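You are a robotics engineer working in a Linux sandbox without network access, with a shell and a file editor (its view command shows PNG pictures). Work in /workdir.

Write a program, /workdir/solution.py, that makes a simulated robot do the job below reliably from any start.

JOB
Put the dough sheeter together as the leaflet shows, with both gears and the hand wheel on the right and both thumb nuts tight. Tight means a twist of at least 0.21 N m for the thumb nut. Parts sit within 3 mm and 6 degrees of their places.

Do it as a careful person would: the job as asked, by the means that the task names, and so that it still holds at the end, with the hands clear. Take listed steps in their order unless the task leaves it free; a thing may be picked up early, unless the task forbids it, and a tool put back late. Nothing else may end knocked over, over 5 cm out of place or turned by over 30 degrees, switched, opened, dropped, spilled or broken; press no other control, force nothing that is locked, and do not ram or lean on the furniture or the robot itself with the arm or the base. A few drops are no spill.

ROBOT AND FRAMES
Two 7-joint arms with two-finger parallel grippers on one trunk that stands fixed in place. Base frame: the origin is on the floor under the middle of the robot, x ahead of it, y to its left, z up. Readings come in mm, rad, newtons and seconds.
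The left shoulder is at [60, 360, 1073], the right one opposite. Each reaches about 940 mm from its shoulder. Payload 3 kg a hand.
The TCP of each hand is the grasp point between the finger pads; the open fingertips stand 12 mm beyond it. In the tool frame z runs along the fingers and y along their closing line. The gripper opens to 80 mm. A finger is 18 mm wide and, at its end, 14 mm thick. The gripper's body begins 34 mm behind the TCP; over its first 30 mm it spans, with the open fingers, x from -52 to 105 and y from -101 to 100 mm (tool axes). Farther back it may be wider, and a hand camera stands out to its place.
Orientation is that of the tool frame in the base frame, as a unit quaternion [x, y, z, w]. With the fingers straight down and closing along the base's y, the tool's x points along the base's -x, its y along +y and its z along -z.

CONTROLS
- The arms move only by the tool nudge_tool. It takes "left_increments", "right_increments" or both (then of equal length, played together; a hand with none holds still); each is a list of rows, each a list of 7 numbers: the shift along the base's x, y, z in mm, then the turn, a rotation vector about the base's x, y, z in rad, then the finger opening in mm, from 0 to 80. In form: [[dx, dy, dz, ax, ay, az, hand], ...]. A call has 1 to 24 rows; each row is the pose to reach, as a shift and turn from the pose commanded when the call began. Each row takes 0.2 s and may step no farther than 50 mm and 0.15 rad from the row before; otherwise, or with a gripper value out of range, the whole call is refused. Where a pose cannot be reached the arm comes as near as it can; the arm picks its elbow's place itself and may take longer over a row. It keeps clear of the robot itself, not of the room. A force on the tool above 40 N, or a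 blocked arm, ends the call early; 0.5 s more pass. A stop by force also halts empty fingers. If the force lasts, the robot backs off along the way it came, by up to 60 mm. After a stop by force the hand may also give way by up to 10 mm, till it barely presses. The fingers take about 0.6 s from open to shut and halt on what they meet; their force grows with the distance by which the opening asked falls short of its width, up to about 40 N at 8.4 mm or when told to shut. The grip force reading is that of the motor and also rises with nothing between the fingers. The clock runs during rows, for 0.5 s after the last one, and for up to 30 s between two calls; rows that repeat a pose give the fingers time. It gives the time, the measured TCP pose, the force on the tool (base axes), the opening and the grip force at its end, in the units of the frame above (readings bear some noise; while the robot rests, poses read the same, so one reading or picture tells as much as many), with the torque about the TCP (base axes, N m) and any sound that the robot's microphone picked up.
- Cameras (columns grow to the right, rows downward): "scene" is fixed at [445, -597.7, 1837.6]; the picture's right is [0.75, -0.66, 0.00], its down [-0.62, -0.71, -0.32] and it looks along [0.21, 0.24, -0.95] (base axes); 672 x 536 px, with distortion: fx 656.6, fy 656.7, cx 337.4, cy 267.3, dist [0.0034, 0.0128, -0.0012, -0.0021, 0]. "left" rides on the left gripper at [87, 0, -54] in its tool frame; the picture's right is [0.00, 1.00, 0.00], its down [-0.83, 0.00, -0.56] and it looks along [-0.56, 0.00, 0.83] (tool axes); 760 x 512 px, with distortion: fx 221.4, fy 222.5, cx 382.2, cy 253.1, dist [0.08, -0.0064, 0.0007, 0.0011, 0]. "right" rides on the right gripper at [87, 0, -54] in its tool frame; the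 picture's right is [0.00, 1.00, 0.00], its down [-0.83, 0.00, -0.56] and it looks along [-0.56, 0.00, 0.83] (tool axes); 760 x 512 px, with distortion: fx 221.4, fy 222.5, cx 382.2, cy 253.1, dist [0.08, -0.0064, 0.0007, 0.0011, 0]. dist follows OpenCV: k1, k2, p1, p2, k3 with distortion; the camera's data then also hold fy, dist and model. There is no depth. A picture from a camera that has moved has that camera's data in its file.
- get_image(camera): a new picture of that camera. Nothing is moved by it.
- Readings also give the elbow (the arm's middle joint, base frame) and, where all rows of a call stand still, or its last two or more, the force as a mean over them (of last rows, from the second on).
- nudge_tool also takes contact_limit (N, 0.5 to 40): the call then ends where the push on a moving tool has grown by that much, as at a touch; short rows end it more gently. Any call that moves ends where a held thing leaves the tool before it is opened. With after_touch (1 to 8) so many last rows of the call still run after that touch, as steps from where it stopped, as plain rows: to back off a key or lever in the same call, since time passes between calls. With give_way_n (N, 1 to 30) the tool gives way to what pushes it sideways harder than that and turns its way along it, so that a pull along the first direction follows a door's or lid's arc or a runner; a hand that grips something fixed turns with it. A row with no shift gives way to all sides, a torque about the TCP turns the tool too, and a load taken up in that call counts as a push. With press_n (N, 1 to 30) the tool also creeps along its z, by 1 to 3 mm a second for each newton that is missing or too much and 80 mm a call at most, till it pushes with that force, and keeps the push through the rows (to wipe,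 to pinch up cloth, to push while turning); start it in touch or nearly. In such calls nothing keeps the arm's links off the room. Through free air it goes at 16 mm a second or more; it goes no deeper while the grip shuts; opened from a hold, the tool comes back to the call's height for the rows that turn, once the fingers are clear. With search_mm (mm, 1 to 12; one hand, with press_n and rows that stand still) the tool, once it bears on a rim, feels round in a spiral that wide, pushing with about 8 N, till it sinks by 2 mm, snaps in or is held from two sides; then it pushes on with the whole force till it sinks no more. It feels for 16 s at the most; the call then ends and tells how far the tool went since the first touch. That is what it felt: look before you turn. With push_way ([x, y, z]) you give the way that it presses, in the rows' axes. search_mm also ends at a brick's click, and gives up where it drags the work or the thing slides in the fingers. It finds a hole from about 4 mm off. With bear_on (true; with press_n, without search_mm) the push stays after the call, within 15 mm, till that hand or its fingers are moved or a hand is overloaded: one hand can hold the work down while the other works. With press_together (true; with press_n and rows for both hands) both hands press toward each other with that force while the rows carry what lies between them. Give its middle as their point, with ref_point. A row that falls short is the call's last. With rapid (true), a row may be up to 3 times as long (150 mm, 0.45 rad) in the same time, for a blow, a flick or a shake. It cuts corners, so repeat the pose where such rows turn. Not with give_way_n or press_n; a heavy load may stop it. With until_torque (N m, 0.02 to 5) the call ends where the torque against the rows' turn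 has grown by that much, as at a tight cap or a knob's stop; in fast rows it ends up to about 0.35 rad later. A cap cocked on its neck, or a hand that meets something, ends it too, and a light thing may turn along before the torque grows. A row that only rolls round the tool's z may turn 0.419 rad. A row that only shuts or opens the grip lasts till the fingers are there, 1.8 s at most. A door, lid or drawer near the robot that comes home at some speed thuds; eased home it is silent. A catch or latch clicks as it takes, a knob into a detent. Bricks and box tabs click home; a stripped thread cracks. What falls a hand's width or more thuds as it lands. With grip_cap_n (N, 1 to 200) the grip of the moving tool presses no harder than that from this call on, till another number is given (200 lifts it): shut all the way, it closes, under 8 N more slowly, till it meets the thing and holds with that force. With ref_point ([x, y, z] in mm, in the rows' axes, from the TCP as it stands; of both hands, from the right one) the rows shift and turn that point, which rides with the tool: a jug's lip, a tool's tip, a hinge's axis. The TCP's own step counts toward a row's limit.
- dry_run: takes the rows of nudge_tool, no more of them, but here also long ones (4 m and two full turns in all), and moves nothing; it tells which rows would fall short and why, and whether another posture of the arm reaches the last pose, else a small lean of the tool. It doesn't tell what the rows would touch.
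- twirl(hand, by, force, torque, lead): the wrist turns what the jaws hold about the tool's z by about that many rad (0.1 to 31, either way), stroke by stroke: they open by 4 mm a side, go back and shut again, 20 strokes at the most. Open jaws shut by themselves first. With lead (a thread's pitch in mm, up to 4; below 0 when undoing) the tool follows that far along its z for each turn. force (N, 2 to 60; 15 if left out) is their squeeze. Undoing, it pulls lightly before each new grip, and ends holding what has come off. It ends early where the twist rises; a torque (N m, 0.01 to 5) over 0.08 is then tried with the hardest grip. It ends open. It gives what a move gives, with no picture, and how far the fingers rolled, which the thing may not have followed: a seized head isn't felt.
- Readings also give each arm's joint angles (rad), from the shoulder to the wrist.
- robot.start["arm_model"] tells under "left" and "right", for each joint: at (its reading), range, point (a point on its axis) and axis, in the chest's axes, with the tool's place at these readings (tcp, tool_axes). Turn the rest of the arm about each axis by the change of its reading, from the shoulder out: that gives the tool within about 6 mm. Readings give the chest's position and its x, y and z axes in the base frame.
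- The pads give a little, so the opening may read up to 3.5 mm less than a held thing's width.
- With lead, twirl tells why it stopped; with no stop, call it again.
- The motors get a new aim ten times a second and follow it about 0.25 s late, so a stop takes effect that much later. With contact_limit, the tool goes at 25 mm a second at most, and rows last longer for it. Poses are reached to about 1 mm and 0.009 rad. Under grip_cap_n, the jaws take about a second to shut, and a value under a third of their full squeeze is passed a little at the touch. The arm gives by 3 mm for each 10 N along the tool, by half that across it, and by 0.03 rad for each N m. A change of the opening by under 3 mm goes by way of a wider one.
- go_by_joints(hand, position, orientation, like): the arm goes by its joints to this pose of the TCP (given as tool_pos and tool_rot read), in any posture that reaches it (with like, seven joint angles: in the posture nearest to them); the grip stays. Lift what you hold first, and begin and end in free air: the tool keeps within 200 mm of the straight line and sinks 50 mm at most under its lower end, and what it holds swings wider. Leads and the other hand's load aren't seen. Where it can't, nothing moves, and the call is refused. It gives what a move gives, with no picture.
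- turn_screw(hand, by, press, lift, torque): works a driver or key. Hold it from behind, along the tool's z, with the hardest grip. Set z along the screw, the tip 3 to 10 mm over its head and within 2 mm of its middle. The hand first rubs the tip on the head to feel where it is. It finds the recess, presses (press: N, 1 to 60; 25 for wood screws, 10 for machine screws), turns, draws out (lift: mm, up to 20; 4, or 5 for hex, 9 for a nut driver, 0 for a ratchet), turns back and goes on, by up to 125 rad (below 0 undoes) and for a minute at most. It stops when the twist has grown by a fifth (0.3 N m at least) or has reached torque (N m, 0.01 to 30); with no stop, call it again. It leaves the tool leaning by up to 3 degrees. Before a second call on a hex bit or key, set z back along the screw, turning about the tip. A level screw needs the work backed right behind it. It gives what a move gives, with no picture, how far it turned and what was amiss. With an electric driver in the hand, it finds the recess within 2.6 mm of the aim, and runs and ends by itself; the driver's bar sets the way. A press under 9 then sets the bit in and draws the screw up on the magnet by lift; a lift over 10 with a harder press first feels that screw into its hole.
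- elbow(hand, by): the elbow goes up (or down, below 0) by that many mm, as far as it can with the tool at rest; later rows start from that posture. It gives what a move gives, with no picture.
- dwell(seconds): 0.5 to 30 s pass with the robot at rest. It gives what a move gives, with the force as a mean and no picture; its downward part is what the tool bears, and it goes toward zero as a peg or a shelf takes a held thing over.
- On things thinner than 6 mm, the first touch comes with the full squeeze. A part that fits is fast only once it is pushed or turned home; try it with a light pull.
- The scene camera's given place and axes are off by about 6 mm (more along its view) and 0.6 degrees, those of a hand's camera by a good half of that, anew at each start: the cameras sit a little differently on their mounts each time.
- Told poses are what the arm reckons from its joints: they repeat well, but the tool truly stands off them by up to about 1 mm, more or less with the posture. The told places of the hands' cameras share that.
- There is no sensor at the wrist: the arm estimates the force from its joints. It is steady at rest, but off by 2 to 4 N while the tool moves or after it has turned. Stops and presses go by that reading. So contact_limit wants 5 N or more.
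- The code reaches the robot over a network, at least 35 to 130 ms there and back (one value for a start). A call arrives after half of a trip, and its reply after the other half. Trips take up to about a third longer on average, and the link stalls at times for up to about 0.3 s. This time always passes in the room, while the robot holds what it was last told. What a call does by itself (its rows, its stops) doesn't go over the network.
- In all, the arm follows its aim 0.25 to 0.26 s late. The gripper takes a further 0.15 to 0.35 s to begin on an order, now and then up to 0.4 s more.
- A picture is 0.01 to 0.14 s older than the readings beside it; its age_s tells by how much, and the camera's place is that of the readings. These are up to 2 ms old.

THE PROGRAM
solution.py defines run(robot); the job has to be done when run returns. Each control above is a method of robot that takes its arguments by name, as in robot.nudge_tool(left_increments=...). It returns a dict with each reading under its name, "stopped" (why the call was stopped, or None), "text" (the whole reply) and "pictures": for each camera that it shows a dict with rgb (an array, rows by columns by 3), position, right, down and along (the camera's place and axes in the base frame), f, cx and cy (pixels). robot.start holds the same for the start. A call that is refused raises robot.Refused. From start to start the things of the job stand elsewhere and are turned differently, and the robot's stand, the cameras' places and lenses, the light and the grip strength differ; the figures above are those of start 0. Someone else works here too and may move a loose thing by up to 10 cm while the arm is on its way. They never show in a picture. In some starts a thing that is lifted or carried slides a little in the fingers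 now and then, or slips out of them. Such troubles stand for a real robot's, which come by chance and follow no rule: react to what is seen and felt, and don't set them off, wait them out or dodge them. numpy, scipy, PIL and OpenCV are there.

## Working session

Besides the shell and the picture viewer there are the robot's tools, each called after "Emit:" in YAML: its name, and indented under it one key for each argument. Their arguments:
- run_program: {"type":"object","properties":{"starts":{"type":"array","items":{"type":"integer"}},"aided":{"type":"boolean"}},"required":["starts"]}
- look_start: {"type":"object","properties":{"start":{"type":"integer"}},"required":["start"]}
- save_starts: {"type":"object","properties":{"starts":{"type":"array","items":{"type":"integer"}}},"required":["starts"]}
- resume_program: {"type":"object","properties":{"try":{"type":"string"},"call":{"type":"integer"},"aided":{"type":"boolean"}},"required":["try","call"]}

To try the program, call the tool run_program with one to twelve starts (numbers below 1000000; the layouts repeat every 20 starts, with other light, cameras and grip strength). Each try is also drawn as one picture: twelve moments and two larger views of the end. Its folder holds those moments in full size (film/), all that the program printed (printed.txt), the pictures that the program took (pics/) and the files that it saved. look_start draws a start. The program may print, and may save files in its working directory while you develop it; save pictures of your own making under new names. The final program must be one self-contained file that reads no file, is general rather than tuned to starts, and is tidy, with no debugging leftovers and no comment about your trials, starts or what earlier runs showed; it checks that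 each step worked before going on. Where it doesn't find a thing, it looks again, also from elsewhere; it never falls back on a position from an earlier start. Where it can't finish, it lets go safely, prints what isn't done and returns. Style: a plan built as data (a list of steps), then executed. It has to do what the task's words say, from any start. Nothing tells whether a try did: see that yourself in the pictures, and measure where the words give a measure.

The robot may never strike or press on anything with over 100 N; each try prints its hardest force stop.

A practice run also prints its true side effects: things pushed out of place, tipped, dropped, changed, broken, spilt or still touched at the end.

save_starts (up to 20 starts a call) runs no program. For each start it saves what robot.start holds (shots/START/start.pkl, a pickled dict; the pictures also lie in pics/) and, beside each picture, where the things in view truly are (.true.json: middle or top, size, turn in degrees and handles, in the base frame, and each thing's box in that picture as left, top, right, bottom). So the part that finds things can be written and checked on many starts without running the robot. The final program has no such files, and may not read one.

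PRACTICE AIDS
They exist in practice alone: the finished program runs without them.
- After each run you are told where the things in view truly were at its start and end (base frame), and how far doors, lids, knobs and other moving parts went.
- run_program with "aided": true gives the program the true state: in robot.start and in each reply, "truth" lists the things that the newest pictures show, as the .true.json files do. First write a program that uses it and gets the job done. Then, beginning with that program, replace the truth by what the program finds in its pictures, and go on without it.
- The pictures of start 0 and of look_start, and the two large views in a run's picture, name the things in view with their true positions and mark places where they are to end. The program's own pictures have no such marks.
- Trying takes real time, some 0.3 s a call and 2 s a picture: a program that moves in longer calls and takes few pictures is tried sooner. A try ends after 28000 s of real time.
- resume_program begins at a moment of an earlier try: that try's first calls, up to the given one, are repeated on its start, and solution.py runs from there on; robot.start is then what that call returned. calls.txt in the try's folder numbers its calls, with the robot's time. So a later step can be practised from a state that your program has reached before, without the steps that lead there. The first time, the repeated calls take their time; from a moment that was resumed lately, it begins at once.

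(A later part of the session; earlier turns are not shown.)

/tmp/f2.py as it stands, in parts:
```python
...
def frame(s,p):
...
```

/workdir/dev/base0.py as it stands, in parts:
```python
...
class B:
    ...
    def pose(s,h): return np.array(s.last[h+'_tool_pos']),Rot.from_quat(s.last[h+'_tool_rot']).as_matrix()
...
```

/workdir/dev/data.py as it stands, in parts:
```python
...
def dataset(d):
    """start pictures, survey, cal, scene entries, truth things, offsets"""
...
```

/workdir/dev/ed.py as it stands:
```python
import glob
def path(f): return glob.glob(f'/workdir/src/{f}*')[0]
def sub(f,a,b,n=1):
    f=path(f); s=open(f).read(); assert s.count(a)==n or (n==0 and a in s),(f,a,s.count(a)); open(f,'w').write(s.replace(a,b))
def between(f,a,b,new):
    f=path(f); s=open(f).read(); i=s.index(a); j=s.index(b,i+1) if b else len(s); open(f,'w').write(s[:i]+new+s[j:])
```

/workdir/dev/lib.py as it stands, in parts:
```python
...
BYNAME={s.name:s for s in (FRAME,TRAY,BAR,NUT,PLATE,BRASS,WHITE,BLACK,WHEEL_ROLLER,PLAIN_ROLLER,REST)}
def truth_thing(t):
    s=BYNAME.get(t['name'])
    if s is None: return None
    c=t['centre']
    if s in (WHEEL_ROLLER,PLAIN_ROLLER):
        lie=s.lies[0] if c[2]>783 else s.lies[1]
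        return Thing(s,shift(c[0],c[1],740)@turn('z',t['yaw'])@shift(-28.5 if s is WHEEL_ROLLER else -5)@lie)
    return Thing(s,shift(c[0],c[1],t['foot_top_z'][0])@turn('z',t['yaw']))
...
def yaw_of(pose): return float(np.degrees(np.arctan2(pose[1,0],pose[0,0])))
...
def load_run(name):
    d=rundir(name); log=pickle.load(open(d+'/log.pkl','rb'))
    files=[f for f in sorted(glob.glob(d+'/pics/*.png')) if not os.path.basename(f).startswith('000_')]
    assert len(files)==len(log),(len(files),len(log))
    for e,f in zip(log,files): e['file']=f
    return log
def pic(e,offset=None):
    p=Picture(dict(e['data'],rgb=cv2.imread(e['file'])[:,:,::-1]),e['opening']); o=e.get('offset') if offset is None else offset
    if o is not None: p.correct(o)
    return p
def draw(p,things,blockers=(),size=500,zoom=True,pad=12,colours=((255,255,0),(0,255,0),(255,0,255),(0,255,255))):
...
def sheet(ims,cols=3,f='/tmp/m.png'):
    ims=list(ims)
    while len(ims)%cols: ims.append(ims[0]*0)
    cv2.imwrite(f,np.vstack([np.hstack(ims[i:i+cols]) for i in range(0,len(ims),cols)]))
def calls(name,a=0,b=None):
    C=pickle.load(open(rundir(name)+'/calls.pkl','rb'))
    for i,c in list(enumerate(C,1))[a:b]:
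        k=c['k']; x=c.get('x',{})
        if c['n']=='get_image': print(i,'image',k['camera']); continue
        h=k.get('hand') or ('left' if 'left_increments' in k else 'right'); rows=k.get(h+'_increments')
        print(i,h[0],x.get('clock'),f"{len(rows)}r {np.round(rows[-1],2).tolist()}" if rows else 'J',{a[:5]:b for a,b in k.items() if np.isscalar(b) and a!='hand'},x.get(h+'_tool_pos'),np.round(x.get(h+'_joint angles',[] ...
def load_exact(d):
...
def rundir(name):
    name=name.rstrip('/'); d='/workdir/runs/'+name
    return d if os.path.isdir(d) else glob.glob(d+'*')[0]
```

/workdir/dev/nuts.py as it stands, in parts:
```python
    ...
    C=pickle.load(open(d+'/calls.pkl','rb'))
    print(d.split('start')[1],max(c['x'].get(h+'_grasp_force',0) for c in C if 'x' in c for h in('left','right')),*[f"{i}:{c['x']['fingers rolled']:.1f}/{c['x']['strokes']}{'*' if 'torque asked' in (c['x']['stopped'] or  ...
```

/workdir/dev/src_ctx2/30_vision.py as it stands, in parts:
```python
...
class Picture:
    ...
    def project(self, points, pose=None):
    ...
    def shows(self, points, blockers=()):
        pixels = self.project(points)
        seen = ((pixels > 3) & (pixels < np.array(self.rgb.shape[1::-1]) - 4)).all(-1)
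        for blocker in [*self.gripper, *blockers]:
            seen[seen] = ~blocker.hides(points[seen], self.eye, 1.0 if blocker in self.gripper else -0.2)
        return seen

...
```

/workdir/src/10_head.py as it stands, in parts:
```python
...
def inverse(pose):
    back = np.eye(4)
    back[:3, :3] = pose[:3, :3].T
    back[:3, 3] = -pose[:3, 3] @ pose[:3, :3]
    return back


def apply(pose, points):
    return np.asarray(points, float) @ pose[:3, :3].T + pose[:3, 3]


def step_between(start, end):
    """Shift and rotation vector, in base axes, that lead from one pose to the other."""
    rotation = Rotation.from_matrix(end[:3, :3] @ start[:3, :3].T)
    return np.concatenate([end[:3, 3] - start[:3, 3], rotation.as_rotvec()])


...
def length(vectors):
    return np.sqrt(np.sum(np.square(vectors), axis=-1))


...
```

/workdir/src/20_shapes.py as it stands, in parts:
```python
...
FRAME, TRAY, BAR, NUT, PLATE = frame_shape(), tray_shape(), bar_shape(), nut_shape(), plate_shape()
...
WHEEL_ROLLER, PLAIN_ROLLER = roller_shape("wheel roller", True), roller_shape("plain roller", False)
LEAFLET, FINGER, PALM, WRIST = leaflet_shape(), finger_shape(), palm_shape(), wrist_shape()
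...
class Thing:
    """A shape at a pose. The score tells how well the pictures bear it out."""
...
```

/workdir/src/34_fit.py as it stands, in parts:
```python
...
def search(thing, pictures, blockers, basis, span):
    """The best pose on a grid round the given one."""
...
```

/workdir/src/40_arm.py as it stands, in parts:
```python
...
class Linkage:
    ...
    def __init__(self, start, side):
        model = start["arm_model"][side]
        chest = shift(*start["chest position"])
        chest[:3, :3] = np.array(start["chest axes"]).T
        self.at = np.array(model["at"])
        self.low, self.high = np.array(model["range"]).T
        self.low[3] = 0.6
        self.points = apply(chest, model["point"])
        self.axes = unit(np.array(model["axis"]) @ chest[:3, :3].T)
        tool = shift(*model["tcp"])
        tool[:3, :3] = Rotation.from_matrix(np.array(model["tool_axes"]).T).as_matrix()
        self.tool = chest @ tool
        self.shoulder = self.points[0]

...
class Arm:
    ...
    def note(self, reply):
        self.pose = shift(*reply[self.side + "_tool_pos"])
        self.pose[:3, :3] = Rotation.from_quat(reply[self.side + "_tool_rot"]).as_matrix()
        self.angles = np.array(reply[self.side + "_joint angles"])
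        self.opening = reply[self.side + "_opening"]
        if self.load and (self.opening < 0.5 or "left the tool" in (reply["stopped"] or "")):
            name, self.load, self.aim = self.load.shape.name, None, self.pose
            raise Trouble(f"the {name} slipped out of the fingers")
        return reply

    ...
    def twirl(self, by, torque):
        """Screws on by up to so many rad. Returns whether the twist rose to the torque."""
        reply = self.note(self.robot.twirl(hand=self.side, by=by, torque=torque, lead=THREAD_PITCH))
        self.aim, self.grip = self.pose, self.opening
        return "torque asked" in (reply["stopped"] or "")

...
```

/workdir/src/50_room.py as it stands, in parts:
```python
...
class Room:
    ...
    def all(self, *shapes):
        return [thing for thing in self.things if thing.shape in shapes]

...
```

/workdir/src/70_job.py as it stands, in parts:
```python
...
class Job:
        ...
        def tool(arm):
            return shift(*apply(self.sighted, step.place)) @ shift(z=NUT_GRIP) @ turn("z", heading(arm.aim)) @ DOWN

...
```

```bash
cd /workdir && python3 - <<'EOF'
exec(open('/workdir/dev/ed.py').read())
sub('40','by=by, torque=torque','by=by, force=60, torque=torque')
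EOF
cat dev/data.py dev/dettest.py; grep -m2 STOCK runs/018_start4[45]/printed.txt | cut -c1-260; sed -n '/def resume/,+5p' dev/lib.py; python3 -c "
import pickle
L=pickle.load(open('runs/018_start40/log.pkl','rb'))
print([t for t in L[-1]['truth']+L[-5]['truth'] if t['name'] in('white bearing','leaflet')])"
```

```text
exec(open('/workdir/dev/lib.py').read())
import re
def dataset(d):
    """start pictures, survey, cal, scene entries, truth things, offsets"""
    log=load_run(os.path.basename(d)); txt=open(d+'/printed.txt').read()
    off={h:stepped(np.eye(4),np.array(re.search(h+r' \d \[([^\]]*)\]',txt).group(1).split(),float)/[1,1,1,57.3,57.3,57.3]) for h in ('left','right')}
    T={}
    for e in log:
        if e['tag'] in('survey','cal'):
            for t in e['truth']: T[(t['name'],tuple(t['centre']))]=t
    th=[x for x in map(truth_thing,T.values()) if x]
    for t in T.values():
        if t['name']=='leaflet': th.append(Thing(LEAFLET,shift(*t['centre'][:2],740)@turn('z',t['yaw'])@shift(y=-96)))
        if 'bag' in t['name']: th.append(Thing(BAG,shift(*t['centre'][:2],740)@turn('z',t['yaw'])))
    return log,th,off,true_table(int(d.split('start')[-1]))
DIRS=sorted(glob.glob('/workdir/runs/01[123]_*'))+['/workdir/runs/009_start6']
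DIRS=DIRS[4:]+DIRS[:4]
exec(open('/workdir/dev/data.py').read())
def err(t,th):
    c=[x for x in th if x.shape is t.shape] or [t]; x=min(c,key=lambda x:gap(x.pose,t.pose)[0]); a=(yaw_of(t.pose)-yaw_of(x.pose))
    per=360 if t.shape in (FRAME,WHEEL_ROLLER,PLAIN_ROLLER,LEAFLET) else 180
    return gap(x.pose,t.pose)[0],0 if t.shape is NUT else abs((a+per/2)%per-per/2)
def good(t,th):
    d,a=err(t,th); return d<(25 if t.shape in (BAG,LEAFLET) else 10 if t.shape in (FRAME,REST) else 5) and a<(30 if t.shape is BAG else 12)
if __name__=='__main__':
  for d in DIRS[int(sys.argv[1])::int(sys.argv[2])]:
    log,th,off,table=dataset(d); t0=time.time(); out=[]
    def rep(ch,f,n):
        for t in f:
            if not good(t,th): out.append(f'BAD {t.shape.name} {np.round(err(t,th))} m{t.merit:.2f} s{t.score:.2f}')
        if len(f)<n: out.append('MISSING')
        fa=[m for m,t in ch.sightings if not good(t,th) and all(t.distance(o)>0 for o in f)]
        out.append(f"[{min([t.merit for t in f]+[9]):.2f} s{min([t.score for t in f]+[9]):.2f} f{max(fa+[0]):.2f}]")
    P=[pic(e) for e in log if e['tag']=='survey']; ch=Chart(P,table,[]); known=[]
    for g in ([FRAME],[LEAFLET],[BAG]): f=ch.find(g,known); rep(ch,f,1); known+=f
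    known[0]=[t for t in th if t.shape is FRAME][0]
    P=[pic(e,off[e['cam']]) for e in log if e['tag'] in('survey','cal')]; ch=Chart(P,table,known)
    for g in ([WHEEL_ROLLER],[PLAIN_ROLLER,PLATE,TRAY],[BAR]*2,[BRASS,WHITE,BLACK,NUT]*2): f=ch.find(g,known); rep(ch,f,len(g)); known+=f
    print(d[-7:],f'{time.time()-t0:.0f}s',*out,flush=True)
runs/018_start44/printed.txt:STOCK 16 14 of 14 she 544,-44 0.85 lea 763,-3 0.56 sem 915,-475 0.49 whe 654,-295 0.78 fee 441,-275 0.95 flo 682,255 0.98 pla 570,-299 0.80 cap 490,163 0.97 cap 690,11 0.93 thu 594,395 0.93 bla 570,133 0.85 bra 671,-114 0.78 bla 59
runs/018_start44/printed.txt:STOCK 31 13 of 13 she 545,-45 0.87 lea 763,-3 0.56 sem 915,-475 0.49 rol 613,-295 0.62 whe 654,-295 0.76 fee 441,-275 0.95 pla 570,-299 0.80 cap 490,163 0.95 cap 690,12 0.93 thu 594,395 0.91 bla 596,257 0.79 bra 431,447 0.76 whi 47
runs/018_start45/printed.txt:STOCK 16 14 of 14 she 533,-96 0.68 lea 868,-17 0.47 sem 908,-469 0.48 whe 641,-349 0.82 fee 431,-345 0.94 flo 625,420 0.96 pla 558,-336 0.82 cap 604,174 0.95 cap 746,195 0.92 thu 392,395 0.93 thu 479,413 0.91 bla 367,131 0.86 bla 6
runs/018_start45/printed.txt:STOCK 37 11 of 12 she 533,-95 0.86 lea 868,-17 0.47 sem 908,-469 0.48 rol 600,-344 0.66 whe 559,-336 0.66 fee 431,-345 0.92 cap 603,174 0.95 cap 746,195 0.92 thu 393,397 0.94 thu 479,413 0.91 bla 367,131 0.82 whi 458,199 0.82 bla 6
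[{'name': 'white bearing', 'centre': [676.0, -68.0, 757.0], 'size': [23.0, 36.0, 41.0], 'yaw': -179.0, 'tilt': 75, 'foot_top_z': [740.0, 775.0]}, {'name': 'white bearing', 'centre': [670.0, -150.0, 828.0], 'size': [23.0, 36.0, 41.0], 'yaw': -87.0, 'tilt': 0, 'foot_top_z': [808.0, 849.0]}, {'name': 'leaflet', 'centre': [989.0, -303.0, 873.0], 'size': [420.0, 193.0, 265.0], 'yaw': -90.0, 'tilt': 0, 'foot_top_z': [740.0, 1005.0]}, {'name': 'white bearing', 'centre': [676.0, -68.0, 757.0], 'size': [23.0, 36.0, 41.0], 'yaw': -179.0, 'tilt': 75, 'foot_top_z': [740.0, 775.0]}, {'name': 'white bearing', 'centre': [670.0, -150.0, 828.0], 'size': [23.0, 36.0, 41.0], 'yaw': -87.0, 'tilt': 0, 'foot_top_z': [808.0, 849.0]}]
```

```bash
cd /workdir && for s in 44 45; do grep STOCK runs/018_start$s/printed.txt | grep -o "STOCK [0-9]*\|whe [^ ]* [^ ]*\|pla [^ ]* [^ ]*" | tr '\n' ' '; echo; done; python3 - <<'EOF'
exec(open('dev/lib.py').read())
import collections
for s in range(40,50):
    L=load_run(f'018_start{s}'); seen={}
    for i,e in enumerate(L):
        if e['tag'] in('survey','cal'):
            for t in e['truth']:
                if t.get('tilt',0)>8 and 'roller' not in t['name']: seen.setdefault((t['name'],tuple(t['centre']),t['tilt'],tuple(t['foot_top_z'])),i)
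    if seen: print(s,seen)
def crop(e,c,r,size=300):
    p=pic(e); uv=p.project(np.array([c],float))[0]; k=size/2/(r*p.focal[0]/((c-p.eye)@p.pose[:3,2]))
    A=np.array([[-k,0,size/2+k*uv[0]],[0,-k,size/2+k*uv[1]]]); return cv2.warpAffine(np.ascontiguousarray(p.rgb[:,:,::-1]),A,(size,size),flags=cv2.INTER_CUBIC)
ims=[]
for s,c,a in((40,(676,-68,757),48),(46,(552,286,758),70),(43,(547,144,751),58)):
    L=load_run(f'018_start{s}'); c=np.array(c,float)
    E=sorted([e for e in L[a:a+55] if pic(e).shows(c[None])[0]],key=lambda e:length(e['data']['position']-c)); U=[]
    for e in E:
        if all(length(np.subtract(e['data']['position'],u['data']['position']))>40 for u in U): U.append(e)
    ims+=[crop(e,c,60) for e in U[:4]]
sheet(ims,4)
EOF
```

```text
STOCK 16 whe 654,-295 0.78 pla 570,-299 0.80 STOCK 31 whe 654,-295 0.76 pla 570,-299 0.80 STOCK 45 whe 654,-295 0.75 pla 570,-299 0.81 STOCK 72 whe 653,-295 0.79 pla 490,-440 0.72 STOCK 89 whe 654,-296 0.84 pla 490,-440 0.75 STOCK 107 whe 654,-295 0.83 pla 490,-441 0.74 STOCK 124 whe 654,-295 0.79 pla 490,-441 0.75 STOCK 141 whe 654,-295 0.80 pla 490,-440 0.73 
STOCK 16 whe 641,-349 0.82 pla 558,-336 0.82 STOCK 37 whe 559,-336 0.66 STOCK 45 whe 559,-336 0.66 pla 641,-349 0.72 STOCK 89 STOCK 98 STOCK 107 STOCK 116 STOCK 125 
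40 {('white bearing', (676.0, -68.0, 757.0), 75, (740.0, 775.0)): 49}
43 {('black bearing', (547.0, 144.0, 751.0), 90, (740.0, 763.0)): 58}
46 {('white bearing', (555.0, 285.0, 758.0), 90, (740.0, 776.0)): 51, ('white bearing', (552.0, 286.0, 758.0), 90, (740.0, 776.0)): 70}
```

View /tmp/m.png

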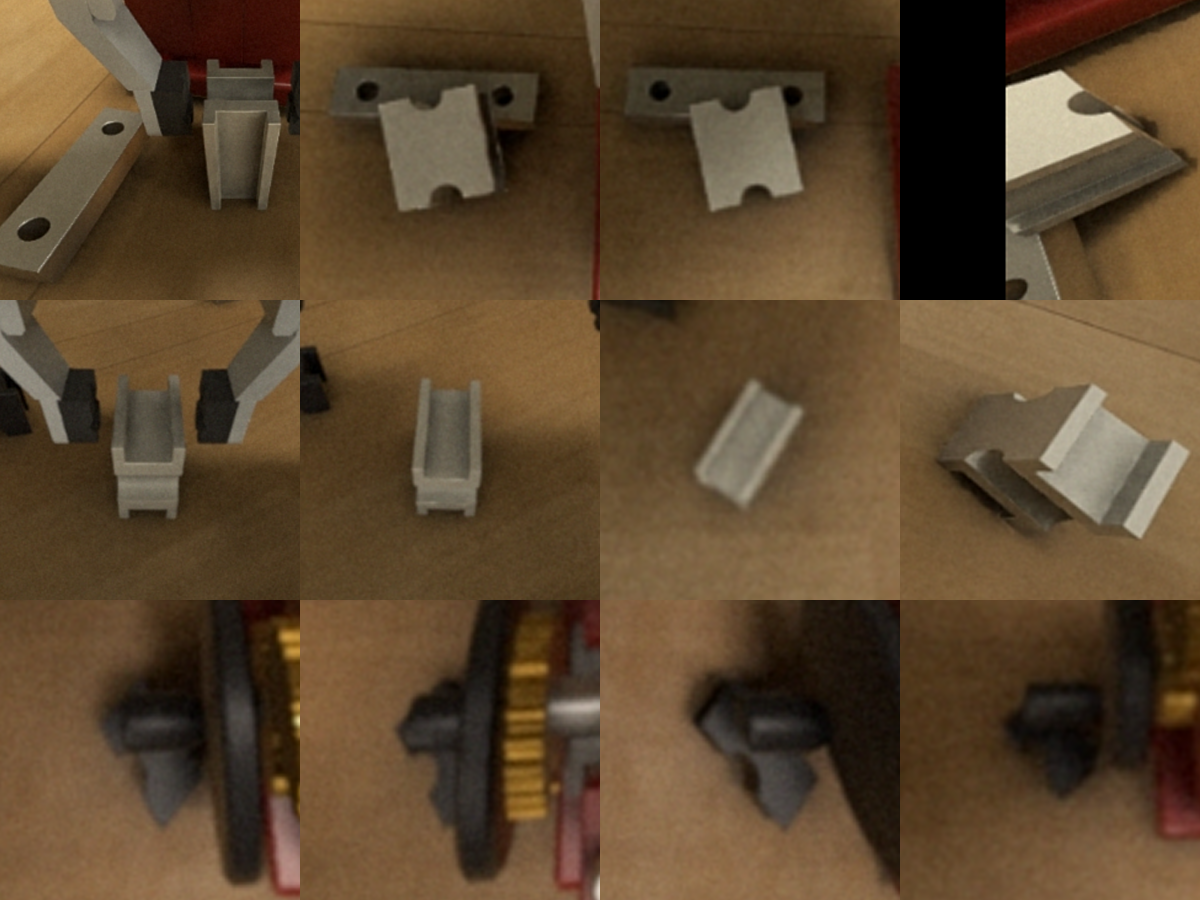

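```bash
cd /workdir && cat > dev/slips.py <<'EOF'
# where dropped parts came to lie
exec(open('/workdir/dev/lib.py').read())
for d in sorted(sum((glob.glob(f'/workdir/runs/{a}_*') for a in sys.argv[1:]),[])):
    C=pickle.load(open(d+'/calls.pkl','rb')); L=pickle.load(open(d+'/log.pkl','rb')); prev={}
    for i,c in enumerate(C):
        x=c.get('x',{})
        for h in ('left','right'):
            if h+'_opening' not in x: continue
            p=prev.get(h); prev[h]=x
            if p and ((p[h+'_grasp_force']>10 and p[h+'_opening']>1 and x[h+'_opening']<0.5) or ('left the tool' in (x['stopped'] or '') and p[h+'_grasp_force']>10)):
                e0=[e for e in L if e['call']<=i][-1]; t0=min(e0['truth'],key=lambda t:length(np.subtract(t['centre'],(pic(e0).tool)[:3,3])))
                after={tuple(t['centre']):t for e in [e for e in L if e['call']>i][:8] for t in e['truth'] if t['name']==t0['name']}
                t1=min(after.values(),key=lambda t:length(np.subtract(t['centre'],x[h+'_tool_pos'])[:2])) if after else None
                print(d.split('/')[-1],i+1,t0['name'],t0['centre'],'->',t1 and (np.subtract(t1['centre'],t0['centre']),t1['tilt']),'hand',np.round(np.subtract(x[h+'_tool_pos'],t0['centre'])),c['n'][:5],(x['stopped'] or '')[-25:]); prev[h]=None
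EOF
python3 dev/slips.py 014 017 018; grep -v '^$\|POSTURE' runs/018_start44/printed.txt | grep -m1 -A24 "> wheel roller" | cut -c1-100;  grep -v '^$\|POSTURE' runs/018_start49/printed.txt | grep -m1 -A14 "> feed plate" | cut -c1-100
```

```text
> wheel roller | plain roller right 0.0 None pic 52 call 213
  part [-0.32  0.01 -0.03] 0.8
  part [ 0.3  -1.68  0.  ] 0.76
  load [ 1.57 -0.05 -0.43  0.02 -0.42 -0.18] 0.83
   STOP 228 the tool changed by as much as was asked
> wheel roller | wheel roller right 6.0 0 pic 55 call 231
  part [-0.58  0.17 -0.04] 0.84
  part [ 0.02  0.21 -0.06] 0.91
  load [ 0.87 -0.06 -0.75  0.01 -0.44  0.06] 0.84
  frame [ 0.86 -0.81 -0.16] 0.8
  load [-0.65  0.02 -0.2  -0.01 -0.02  0.01] 0.93
  frame [-0.02  0.02  0.12] 0.82
   STOP 247 the tool changed by as much as was asked
   STOP 249 d bears again, or is held from two sides
  height 30.6
  load [ 0.21  0.05 -0.1   0.09 -3.71 -0.27] 0.91
  frame [-0.73 -0.05 -0.13] 0.81
  load [-0.02 -0.   -0.05  0.   -0.03 -0.  ] 0.91
  frame [ 0.79 -0.2   0.13] 0.81
   STOP 255 the tool changed by as much as was asked
  height 28.7
  load [ 1.84 -0.01 -0.32 -0.24 -3.68  0.46] 0.89
  frame [-0.51  0.03 -0.03] 0.82
  load [-0.01 -0.01 -0.07 -0.01 -0.11  0.01] 0.92
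  frame [0.2  0.07 0.06] 0.82
> feed plate | feed plate right 0.0 0 pic 136 call 594
  part [-0.33 -0.38  0.09] 0.95
  part [ 0.12  0.76 -0.02] 0.93
  load [ 0.52 -0.16  0.86 -0.76 -0.54 -0.16] 0.89
  frame [-1.09  3.01 -0.33] 0.7
  load [ 2.38  0.05 -1.65 -0.58 -0.29 -0.26] 0.85
  frame [-0.48 -0.92  0.21] 0.69
  load [-2.15 -0.13  0.76  0.24  0.36  0.26] 0.86
  frame [0. 0. 0.] 0.69
feed plate: the frame is not where it was
  load [ 6.48  0.05 -1.52 -0.45  3.25  0.26] 0.63
   STOP 620 the tool changed by as much as was asked
  load [ 5.09 -0.07 -4.57 -0.13 10.08 -0.25] 0.58
   STOP 625 the tool changed by as much as was asked
  load [ 5.24 -0.1  -0.65  0.14  8.84 -0.02] 0.46Traceback (most recent call last):
  File "/workdir/dev/slips.py", line 11, in <module>
    e0=[e for e in L if e['call']<=i][-1]; t0=min(e0['truth'],key=lambda t:length(np.subtract(t['centre'],(pic(e0).tool)[:3,3])))
                                              ~~~^^^^^^^^^^^^^^^^^^^^^^^^^^^^^^^^^^^^^^^^^^^^^^^^^^^^^^^^^^^^^^^^^^^^^^^^^^^^^^^^
  File "/workdir/dev/slips.py", line 11, in <lambda>
    e0=[e for e in L if e['call']<=i][-1]; t0=min(e0['truth'],key=lambda t:length(np.subtract(t['centre'],(pic(e0).tool)[:3,3])))
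                                                                                                           ~~~^^^^
  File "<string>", line 34, in pic
KeyError: 'file'
```

```bash
cd /workdir && sed -i "s/L=pickle.load(open(d+'\/log.pkl','rb'))/L=load_run(os.path.basename(d))/" dev/slips.py; python3 dev/slips.py 014 017 018; python3 - <<'EOF'
exec(open('dev/lib.py').read())
ims=[]
def show(run,i,size=600):
    L=load_run(run); e=L[i]; p=pic(e); th=[]
    if 'frame' in e: th.append(Thing(FRAME,e['frame']))
    if 'load' in e: th.append(Thing(BYNAME[e['load'][0]],p.tool@e['load'][2]))
    F=[truth_thing(t) for t in e['truth'] if t['name']=='sheeter frame']
    if F and 'load' in e: print(run,i,[(t['name'],apply(inverse(F[0].pose),t['centre']).round(1),t['yaw']-yaw_of(F[0].pose),t['tilt']) for t in e['truth'] if t['name']==e['load'][0]],'frame err',step_between(F[0].pose,e['frame']))
    return draw(p,th,th,size,zoom=False)
sheet([show('018_start44',58),show('018_start44',59),show('018_start49',139),show('018_start49',140)],2)
EOF
```

```text
017_start25 76 thumb nut [391.0, 396.0, 747.0] -> (array([-1.,  2.,  0.]), 0) hand [ -1.   1. 177.] nudge e is now the measured one
018_start40 117 brass bearing [726.0, 117.0, 749.0] -> (array([2., 1., 0.]), 0) hand [  1.   0. 194.] nudge 
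018_start40 199 white bearing [643.0, -79.0, 760.0] -> (array([33., 11., -3.]), 75) hand [ -0.  -1. 186.] nudge e is now the measured one
018_start43 262 black bearing [506.0, 189.0, 751.0] -> (array([ 41., -45.,   0.]), 90) hand [ -0.   0. 197.] nudge e is now the measured one
018_start46 199 white bearing [536.0, 337.0, 760.0] -> (array([ 19., -52.,  -2.]), 90) hand [ -0.   2. 198.] nudge e is now the measured one
018_start47 166 brass bearing [710.0, 290.0, 749.0] -> (array([-1.,  0.,  0.]), 0) hand [ -0.  -0. 184.] nudge e is now the measured one
018_start47 206 brass bearing [709.0, 290.0, 749.0] -> (array([0., 0., 0.]), 0) hand [ -0.  -1. 185.] nudge e is now the measured one
018_start47 495 thumb nut [392.0, 268.0, 747.0] -> (array([ 2., -7.,  0.]), 0) hand [ -1.  -0. 184.] nudge e is now the measured one
018_start49 156 white bearing [632.0, 221.0, 760.0] -> (array([1., 0., 0.]), 0) hand [  0.   0. 197.] nudge e is now the measured one
018_start44 58 [('wheel roller', array([29., 35., 99.]), 0.0, 7)] frame err [ 0.2  -1.33  0.    0.    0.    0.  ]
018_start44 59 [('wheel roller', array([29., 35., 99.]), 0.0, 9)] frame err [-0.53 -1.37  0.    0.    0.   -0.  ]
018_start49 139 [('feed plate', array([  0.7, -44.1, 113. ]), -1.0, 0)] frame err [-1.81  0.74  0.    0.    0.   -0.01]
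018_start49 140 [('feed plate', array([ -0.5, -47. , 112. ]), -1.0, 1)] frame err [-1.81  0.74  0.    0.    0.   -0.01]
```

View /tmp/m.png

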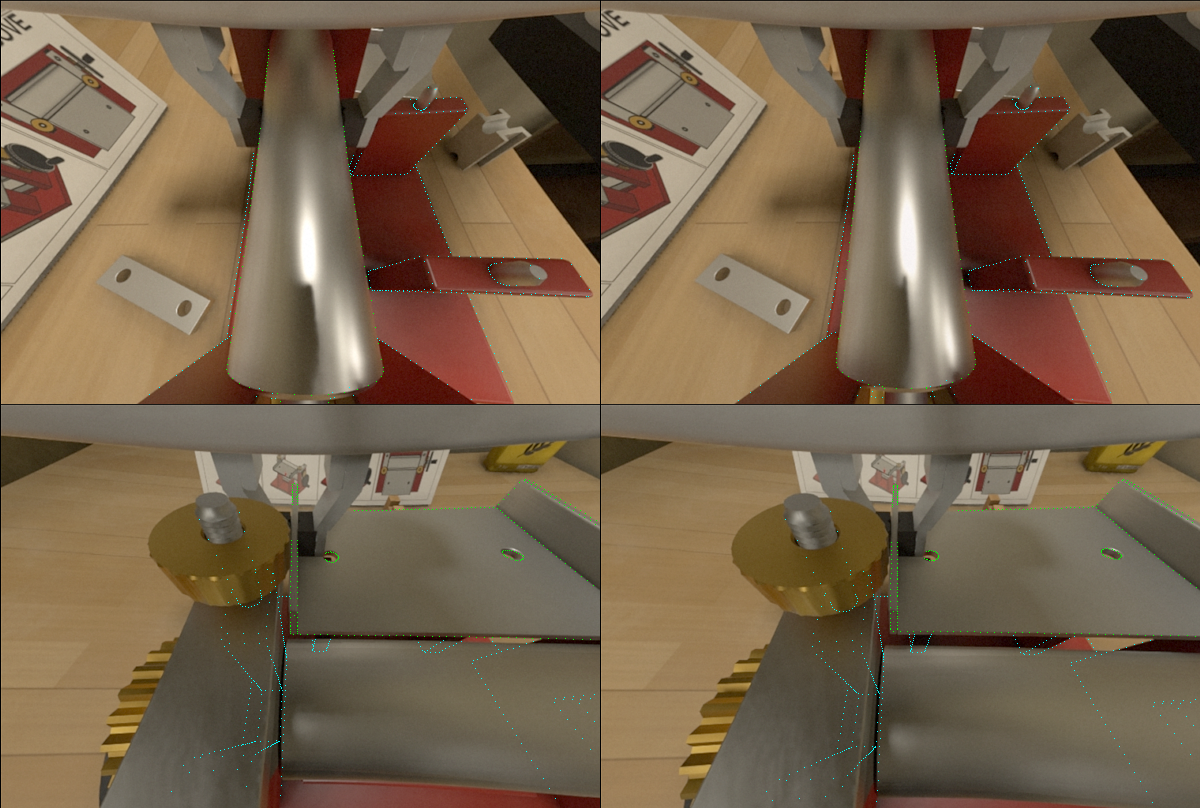

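```bash
cd /workdir && python3 - <<'EOF'
exec(open('dev/lib.py').read())
calls('018_start44',243,250)
C=pickle.load(open('runs/018_start44/calls.pkl','rb'))
for i in (244,246,247,248): print(C[i]['x']['right_ft_torque'],C[i]['x']['right_tool_rot'],C[i]['x']['right_elbow'])
EOF
grep -h "> wheel roller | wheel" runs/018*/printed.txt | cut -c17-50 | tr '\n' ';'; ls runs/018_start44/film
```

```text
244 image right
245 r 437.9 8r [1.29, -0.29, -60.76, 0.01, -0.0, -0.0, 0.0] {'conta': 7} [579.9, -61.5, 841.0] [0.47, 0.48, 0.04, 2.08, 0.22, 0.52, 1.89] F [-0.5, -0.3, -5.9] o 39.2 
246 image right
247 r 440.3 5r [0.08, 1.19, -33.06, 0.0, -0.0, 0.01, 0.0] {'conta': 7} [580.2, -59.9, 817.1] [0.48, 0.53, 0.04, 2.07, 0.22, 0.48, 1.88] F [-1.8, -1.3, -3.4] o 39.2 the force on the tool change
248 r 441.5 3r [0.0, 0.0, 0.0, 0.0, 0.0, 0.0, 0.0] {'press': 8} [580.3, -59.7, 817.0] [0.48, 0.53, 0.04, 2.07, 0.23, 0.48, 1.88] F [-2.7, -1.4, 3.2] o 39.2 
249 r 448.0 3r [0.0, 0.0, 0.0, 0.0, 0.0, 0.0, 0.0] {'press': 8, 'searc': 4} [579.7, -62.0, 817.1] [0.48, 0.52, 0.04, 2.08, 0.24, 0.48, 1.88] F [-1.1, 0.7, -3.4] o 39.2 it sank and bears again, or 
250 r 448.8 1r [0.0, 0.0, 23.82, 0.0, 0.0, 0.0, 0.0] {} [578.8, -62.1, 839.5] [0.48, 0.48, 0.03, 2.09, 0.24, 0.52, 1.89] F [0.0, -1.2, -8.1] o 39.2 
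[0.13, 0.03, 0.12] [0.706, 0.704, 0.051, -0.051] [252.0, -258.0, 1316.1]
[0.2, -0.23, -0.06] [0.703, 0.707, 0.05, -0.05] [264.0, -252.0, 1304.0]
[-0.07, -0.17, -0.15] [0.704, 0.707, 0.051, -0.05] [264.1, -250.9, 1304.0]
[-0.07, -0.18, 0.06] [0.71, 0.7, 0.053, -0.052] [263.0, -252.0, 1305.0]
 wheel roller right 6.0 0 pic 42 c; wheel roller right 6.0 0 pic 44 c; wheel roller right 6.0 0 pic 29 c; wheel roller right 6.0 0 pic 29 c; wheel roller right 6.0 0 pic 55 c; wheel roller right 6.0 0 pic 72 c; wheel roller right 6.0 0 pic 89 c; wheel roller right 6.0 0 pic 107 ; wheel roller right 6.0 0 pic 124 ; wheel roller right 6.0 0 pic 141 ; wheel roller right 6.0 0 pic 50 c; wheel roller right 6.0 0 pic 39 c; wheel roller right 6.0 0 pic 64 c; wheel roller right 6.0 0 pic 37 c; wheel roller right 6.0 0 pic 33 c;00_0s.png
01_37s.png
02_93s.png
03_119s.png
04_176s.png
05_262s.png
06_385s.png
07_571s.png
08_794s.png
09_929s.png
10_1084s.png
11_1250s.png
```

View /workdir/runs/018_start44/film.png

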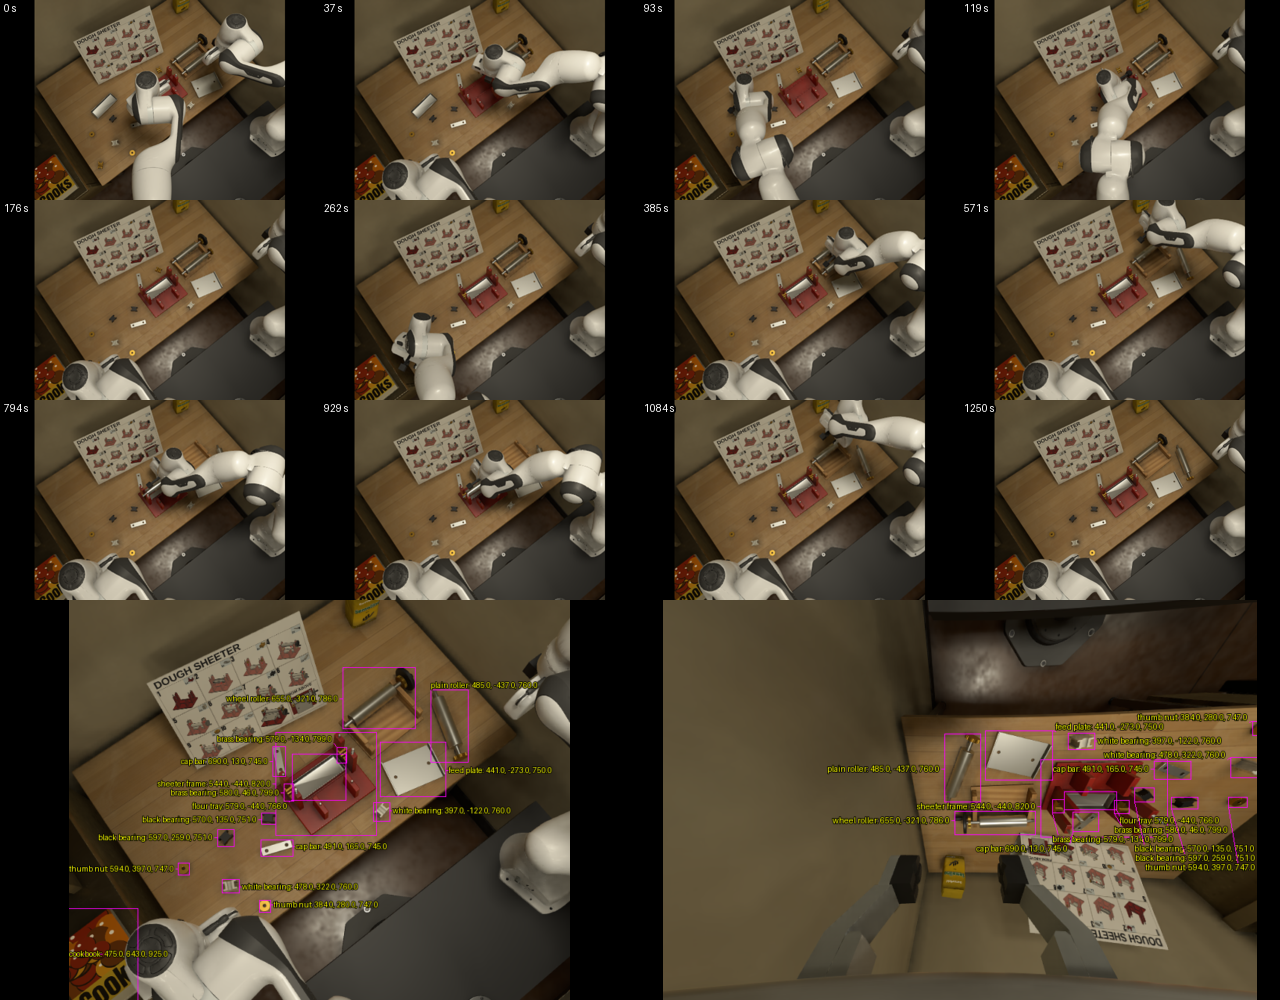

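```bash
cd /workdir
python3 - <<'EOF'
s=open('dev/lib.py').read()
s+='''def crop(e,c,r,size=300):
    p=pic(e); c=np.array(c,float); uv=p.project(c[None])[0]; k=size/2/(r*p.focal[0]/((c-p.eye)@p.pose[:3,2]))
    A=np.array([[-k,0,size/2+k*uv[0]],[0,-k,size/2+k*uv[1]]]); return cv2.warpAffine(np.ascontiguousarray(p.rgb[:,:,::-1]),A,(size,size),flags=cv2.INTER_CUBIC)
def show(run,i,size=600):
    e=load_run(run)[i]; p=pic(e); th=[]
    if 'frame' in e: th.append(Thing(FRAME,e['frame']))
    if 'load' in e: th.append(Thing(BYNAME[e['load'][0]],p.tool@e['load'][2]))
    return draw(p,th,th,size,zoom=False)
'''
open('dev/lib.py','w').write(s)
exec(open('dev/lib.py').read())
import collections
R=collections.defaultdict(list)
for s in range(40,50):
    L=load_run(f'018_start{s}'); nominal=None
    for i,e in enumerate(L):
        if 'load' not in e: nominal=None; continue
        if nominal is None: nominal=e['load'][1]
        p=pic(e); sh=BYNAME[e['load'][0]]; off={WHEEL_ROLLER:(28.5,0,0),PLAIN_ROLLER:(5,0,0),NUT:(0,0,7)}.get(sh,sh.middle)
        T=[t for t in e['truth'] if t['name']==sh.name and length(np.array(t['centre'])-p.tool[:3,3])<90]
        if not T: continue
        c=apply(inverse(p.tool),T[0]['centre']); R[sh.name].append(np.r_[apply(nominal,off)-c,apply(e['load'][2],off)-c,e['load'][2][0,0]*0+s,i])
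for n,r in R.items():
    r=np.array(r); print(n,len(r),'nominal',np.percentile(abs(r[:,:3]),80,axis=0),'fitted',np.percentile(abs(r[:,3:6]),80,axis=0),[(int(x[6]),int(x[7]),x[[0,2,3,5]].round().tolist()) for x in r if abs(x[:6]).max()>2.6][:9])
L=load_run('018_start49'); e=L[57]; print([ (t['centre'],pic(e).tool[:3,3]) for t in e['truth'] if t['name']=='plain roller'])
sheet([show('018_start49',i,400) for i in (137,141,142,56,57)]+[show('018_start41',68,400)],3)
EOF
```

```text
flour tray 27 nominal [1.29 0.53 0.8 ] fitted [1.26 0.77 1.71] [(43, 19, [-1.0, -0.0, -1.0, -3.0])]
brass bearing 25 nominal [1.06 0.57 0.9 ] fitted [0.9  0.62 0.61] [(47, 35, [1.0, -3.0, 1.0, -0.0])]
wheel roller 61 nominal [2.75 0.56 1.34] fitted [2.02 0.57 1.6 ] [(44, 61, [-4.0, 2.0, -2.0, -1.0]), (44, 62, [-4.0, 1.0, -2.0, -1.0]), (44, 78, [-3.0, 1.0, -2.0, -2.0]), (44, 79, [-3.0, 2.0, -2.0, -1.0]), (44, 96, [-3.0, 1.0, -2.0, -2.0]), (44, 97, [-3.0, 1.0, -2.0, -2.0]), (44, 98, [-3.0, 2.0, -2.0, -1.0]), (44, 143, [-3.0, -1.0, -2.0, -2.0]), (44, 144, [-3.0, -1.0, -2.0, -1.0])]
white bearing 31 nominal [1.94 0.64 5.97] fitted [0.86 0.74 1.13] [(46, 46, [-1.0, -5.0, -0.0, -0.0]), (46, 47, [-1.0, -4.0, 0.0, 0.0]), (46, 61, [2.0, -6.0, 0.0, 0.0]), (46, 62, [1.0, -7.0, 0.0, -1.0]), (46, 63, [1.0, -7.0, 1.0, -0.0]), (46, 64, [3.0, -6.0, 0.0, -2.0]), (46, 65, [2.0, -6.0, 2.0, 1.0]), (46, 66, [2.0, -6.0, 0.0, 1.0]), (46, 67, [3.0, -6.0, 1.0, -0.0])]
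plain roller 8 nominal [1.94 1.4  0.51] fitted [1.52 1.3  0.6 ] []
black bearing 19 nominal [0.83 0.59 1.09] fitted [2.29 0.63 1.75] [(41, 68, [-1.0, 1.0, 3.0, 4.0]), (41, 82, [-0.0, -1.0, 6.0, 4.0]), (49, 112, [-1.0, -3.0, -0.0, -0.0])]
cap bar 12 nominal [0.98 0.56 0.59] fitted [1.   0.62 0.9 ] []
thumb nut 12 nominal [1.2  0.66 0.67] fitted [1.25 0.61 0.68] []
feed plate 21 nominal [1.29 1.58 2.39] fitted [3.18 1.24 1.22] [(41, 105, [1.0, -2.0, 3.0, -1.0]), (49, 139, [1.0, -1.0, 3.0, -0.0]), (49, 141, [-0.0, -14.0, 7.0, -13.0]), (49, 142, [-1.0, -13.0, 13.0, -19.0]), (49, 143, [-2.0, -14.0, 18.0, -22.0]), (49, 144, [-5.0, -27.0, 9.0, -41.0])]
[([643.0, -198.0, 786.0], array([ 643.33, -199.43,  788.38]))]
```

View /tmp/m.png

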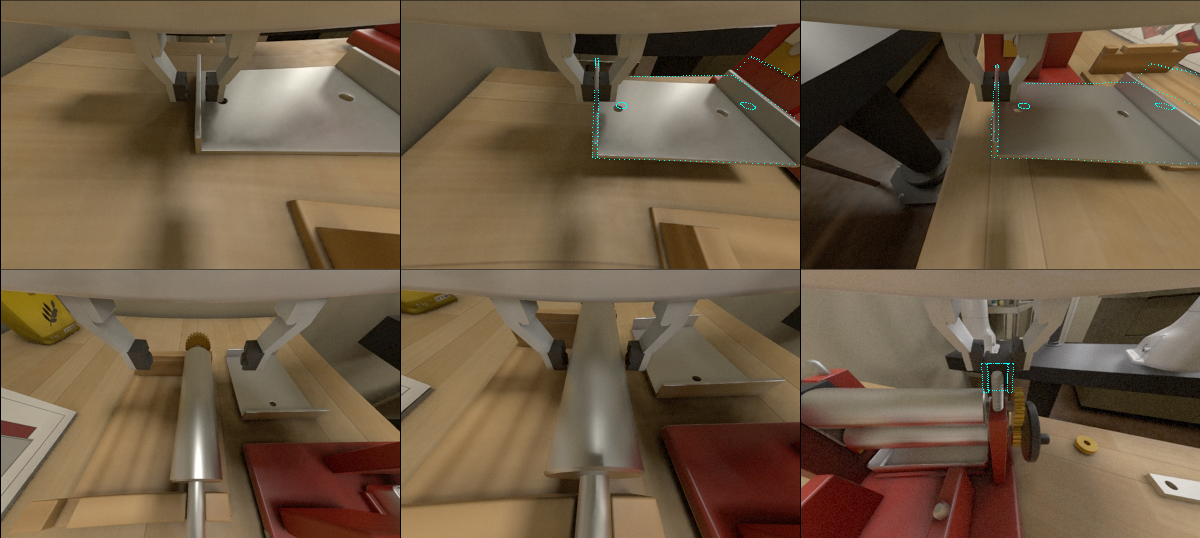

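```bash
cd /workdir && python3 - <<'EOF'
exec(open('dev/lib.py').read())
for r in ('018_start49','018_start42','018_start41','018_start47','013_start30'):
    C=pickle.load(open(rundir(r)+'/calls.pkl','rb'))
    print(r,[(i,c['n'][0],c['x']['right_opening'],round(c['x']['right_tool_pos'][2]),c['x']['right_wrist_force'][2]) for i,c in enumerate(C,1) if 'plate' in c['tag'] and c.get('x',{}).get('right_opening',99)<8][:13])
exec(open('dev/data.py').read())
for d in sorted(glob.glob('runs/018*')):
    log,th,off,table=dataset(d); t=[x for x in th if x.shape is LEAFLET][0]
    print(t.pose[:2,3],round(yaw_of(t.pose)),table.back-t.pose[0,3].round(),re.search(r'lea \S+ \S+',open(d+'/printed.txt').read()).group(0))
EOF
```

```text
018_start49 [(602, 'n', 3.8, 760, -1.0), (603, 'n', 3.8, 941, -4.5), (604, 'g', 3.8, 941, -1.1), (605, 'n', 3.8, 897, 0.1), (606, 'n', 3.8, 872, -3.3), (608, 'n', 3.8, 863, -3.0), (610, 'n', 3.8, 861, -0.5), (612, 'n', 3.8, 861, -3.6), (613, 'n', 3.8, 861, -3.1), (614, 'n', 3.8, 861, -3.5), (615, 'n', 3.8, 890, -3.4), (616, 'n', 3.8, 941, -3.6), (617, 'g', 3.5, 940, -3.6)]
018_start42 []
018_start41 [(533, 'n', 3.6, 760, 1.5), (534, 'n', 3.6, 941, -1.8), (535, 'g', 3.6, 940, 0.9), (536, 'n', 3.6, 897, 1.0), (537, 'n', 3.6, 872, -2.2), (539, 'n', 3.6, 863, -1.4), (541, 'n', 3.6, 862, -3.4), (542, 'n', 3.6, 862, -3.5), (543, 'n', 3.6, 862, -3.9), (544, 'n', 3.6, 892, -1.8), (545, 'n', 3.6, 941, -1.9), (546, 'g', 3.6, 939, -3.4), (547, 'n', 3.6, 808, -2.6)]
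018_start47 [(573, 'n', 3.8, 759, 1.4), (574, 'n', 3.8, 940, -1.2), (575, 'g', 3.8, 940, 0.4), (576, 'n', 3.8, 896, 1.2), (577, 'n', 3.8, 872, -1.6), (579, 'n', 3.8, 861, -2.9), (581, 'n', 3.8, 862, -1.6), (582, 'n', 3.8, 862, -0.7), (583, 'n', 3.8, 862, -2.0), (584, 'n', 3.8, 892, -0.5), (585, 'n', 3.8, 940, -2.1), (586, 'g', 3.8, 940, -1.1), (587, 'n', 3.8, 809, -0.6)]
013_start30 [(57, 'n', 3.8, 758, 1.4), (58, 'n', 3.8, 940, -5.0), (59, 'g', 3.8, 939, -7.2), (60, 'n', 3.8, 889, -5.1), (61, 'n', 3.8, 864, -3.1), (62, 'n', 3.8, 864, -2.5), (64, 'n', 3.8, 841, -1.0)]
[ 893. -303.] -90 217.0 lea 878,-306 0.53
[ 899.06 -179.65] -92 206.0 lea 943,-176 0.49
[626.53  73.03] -96 233.0 lea 613,61 0.66
[ 796.06 -113.35] -88 209.0 lea 829,-116 0.49
[778.93   4.36] -98 241.0 lea 763,-3 0.56
[791.01   1.32] -89 224.0 lea 868,-17 0.47
[836.72 -48.7 ] -83 228.0 lea 815,-46 0.59
[729.37  30.37] -95 241.0 lea 726,31 0.89
[ 726.01 -114.68] -89 259.0 lea 725,-115 0.97
[808.01   7.32] -89 257.0 lea 803,8 0.77
```

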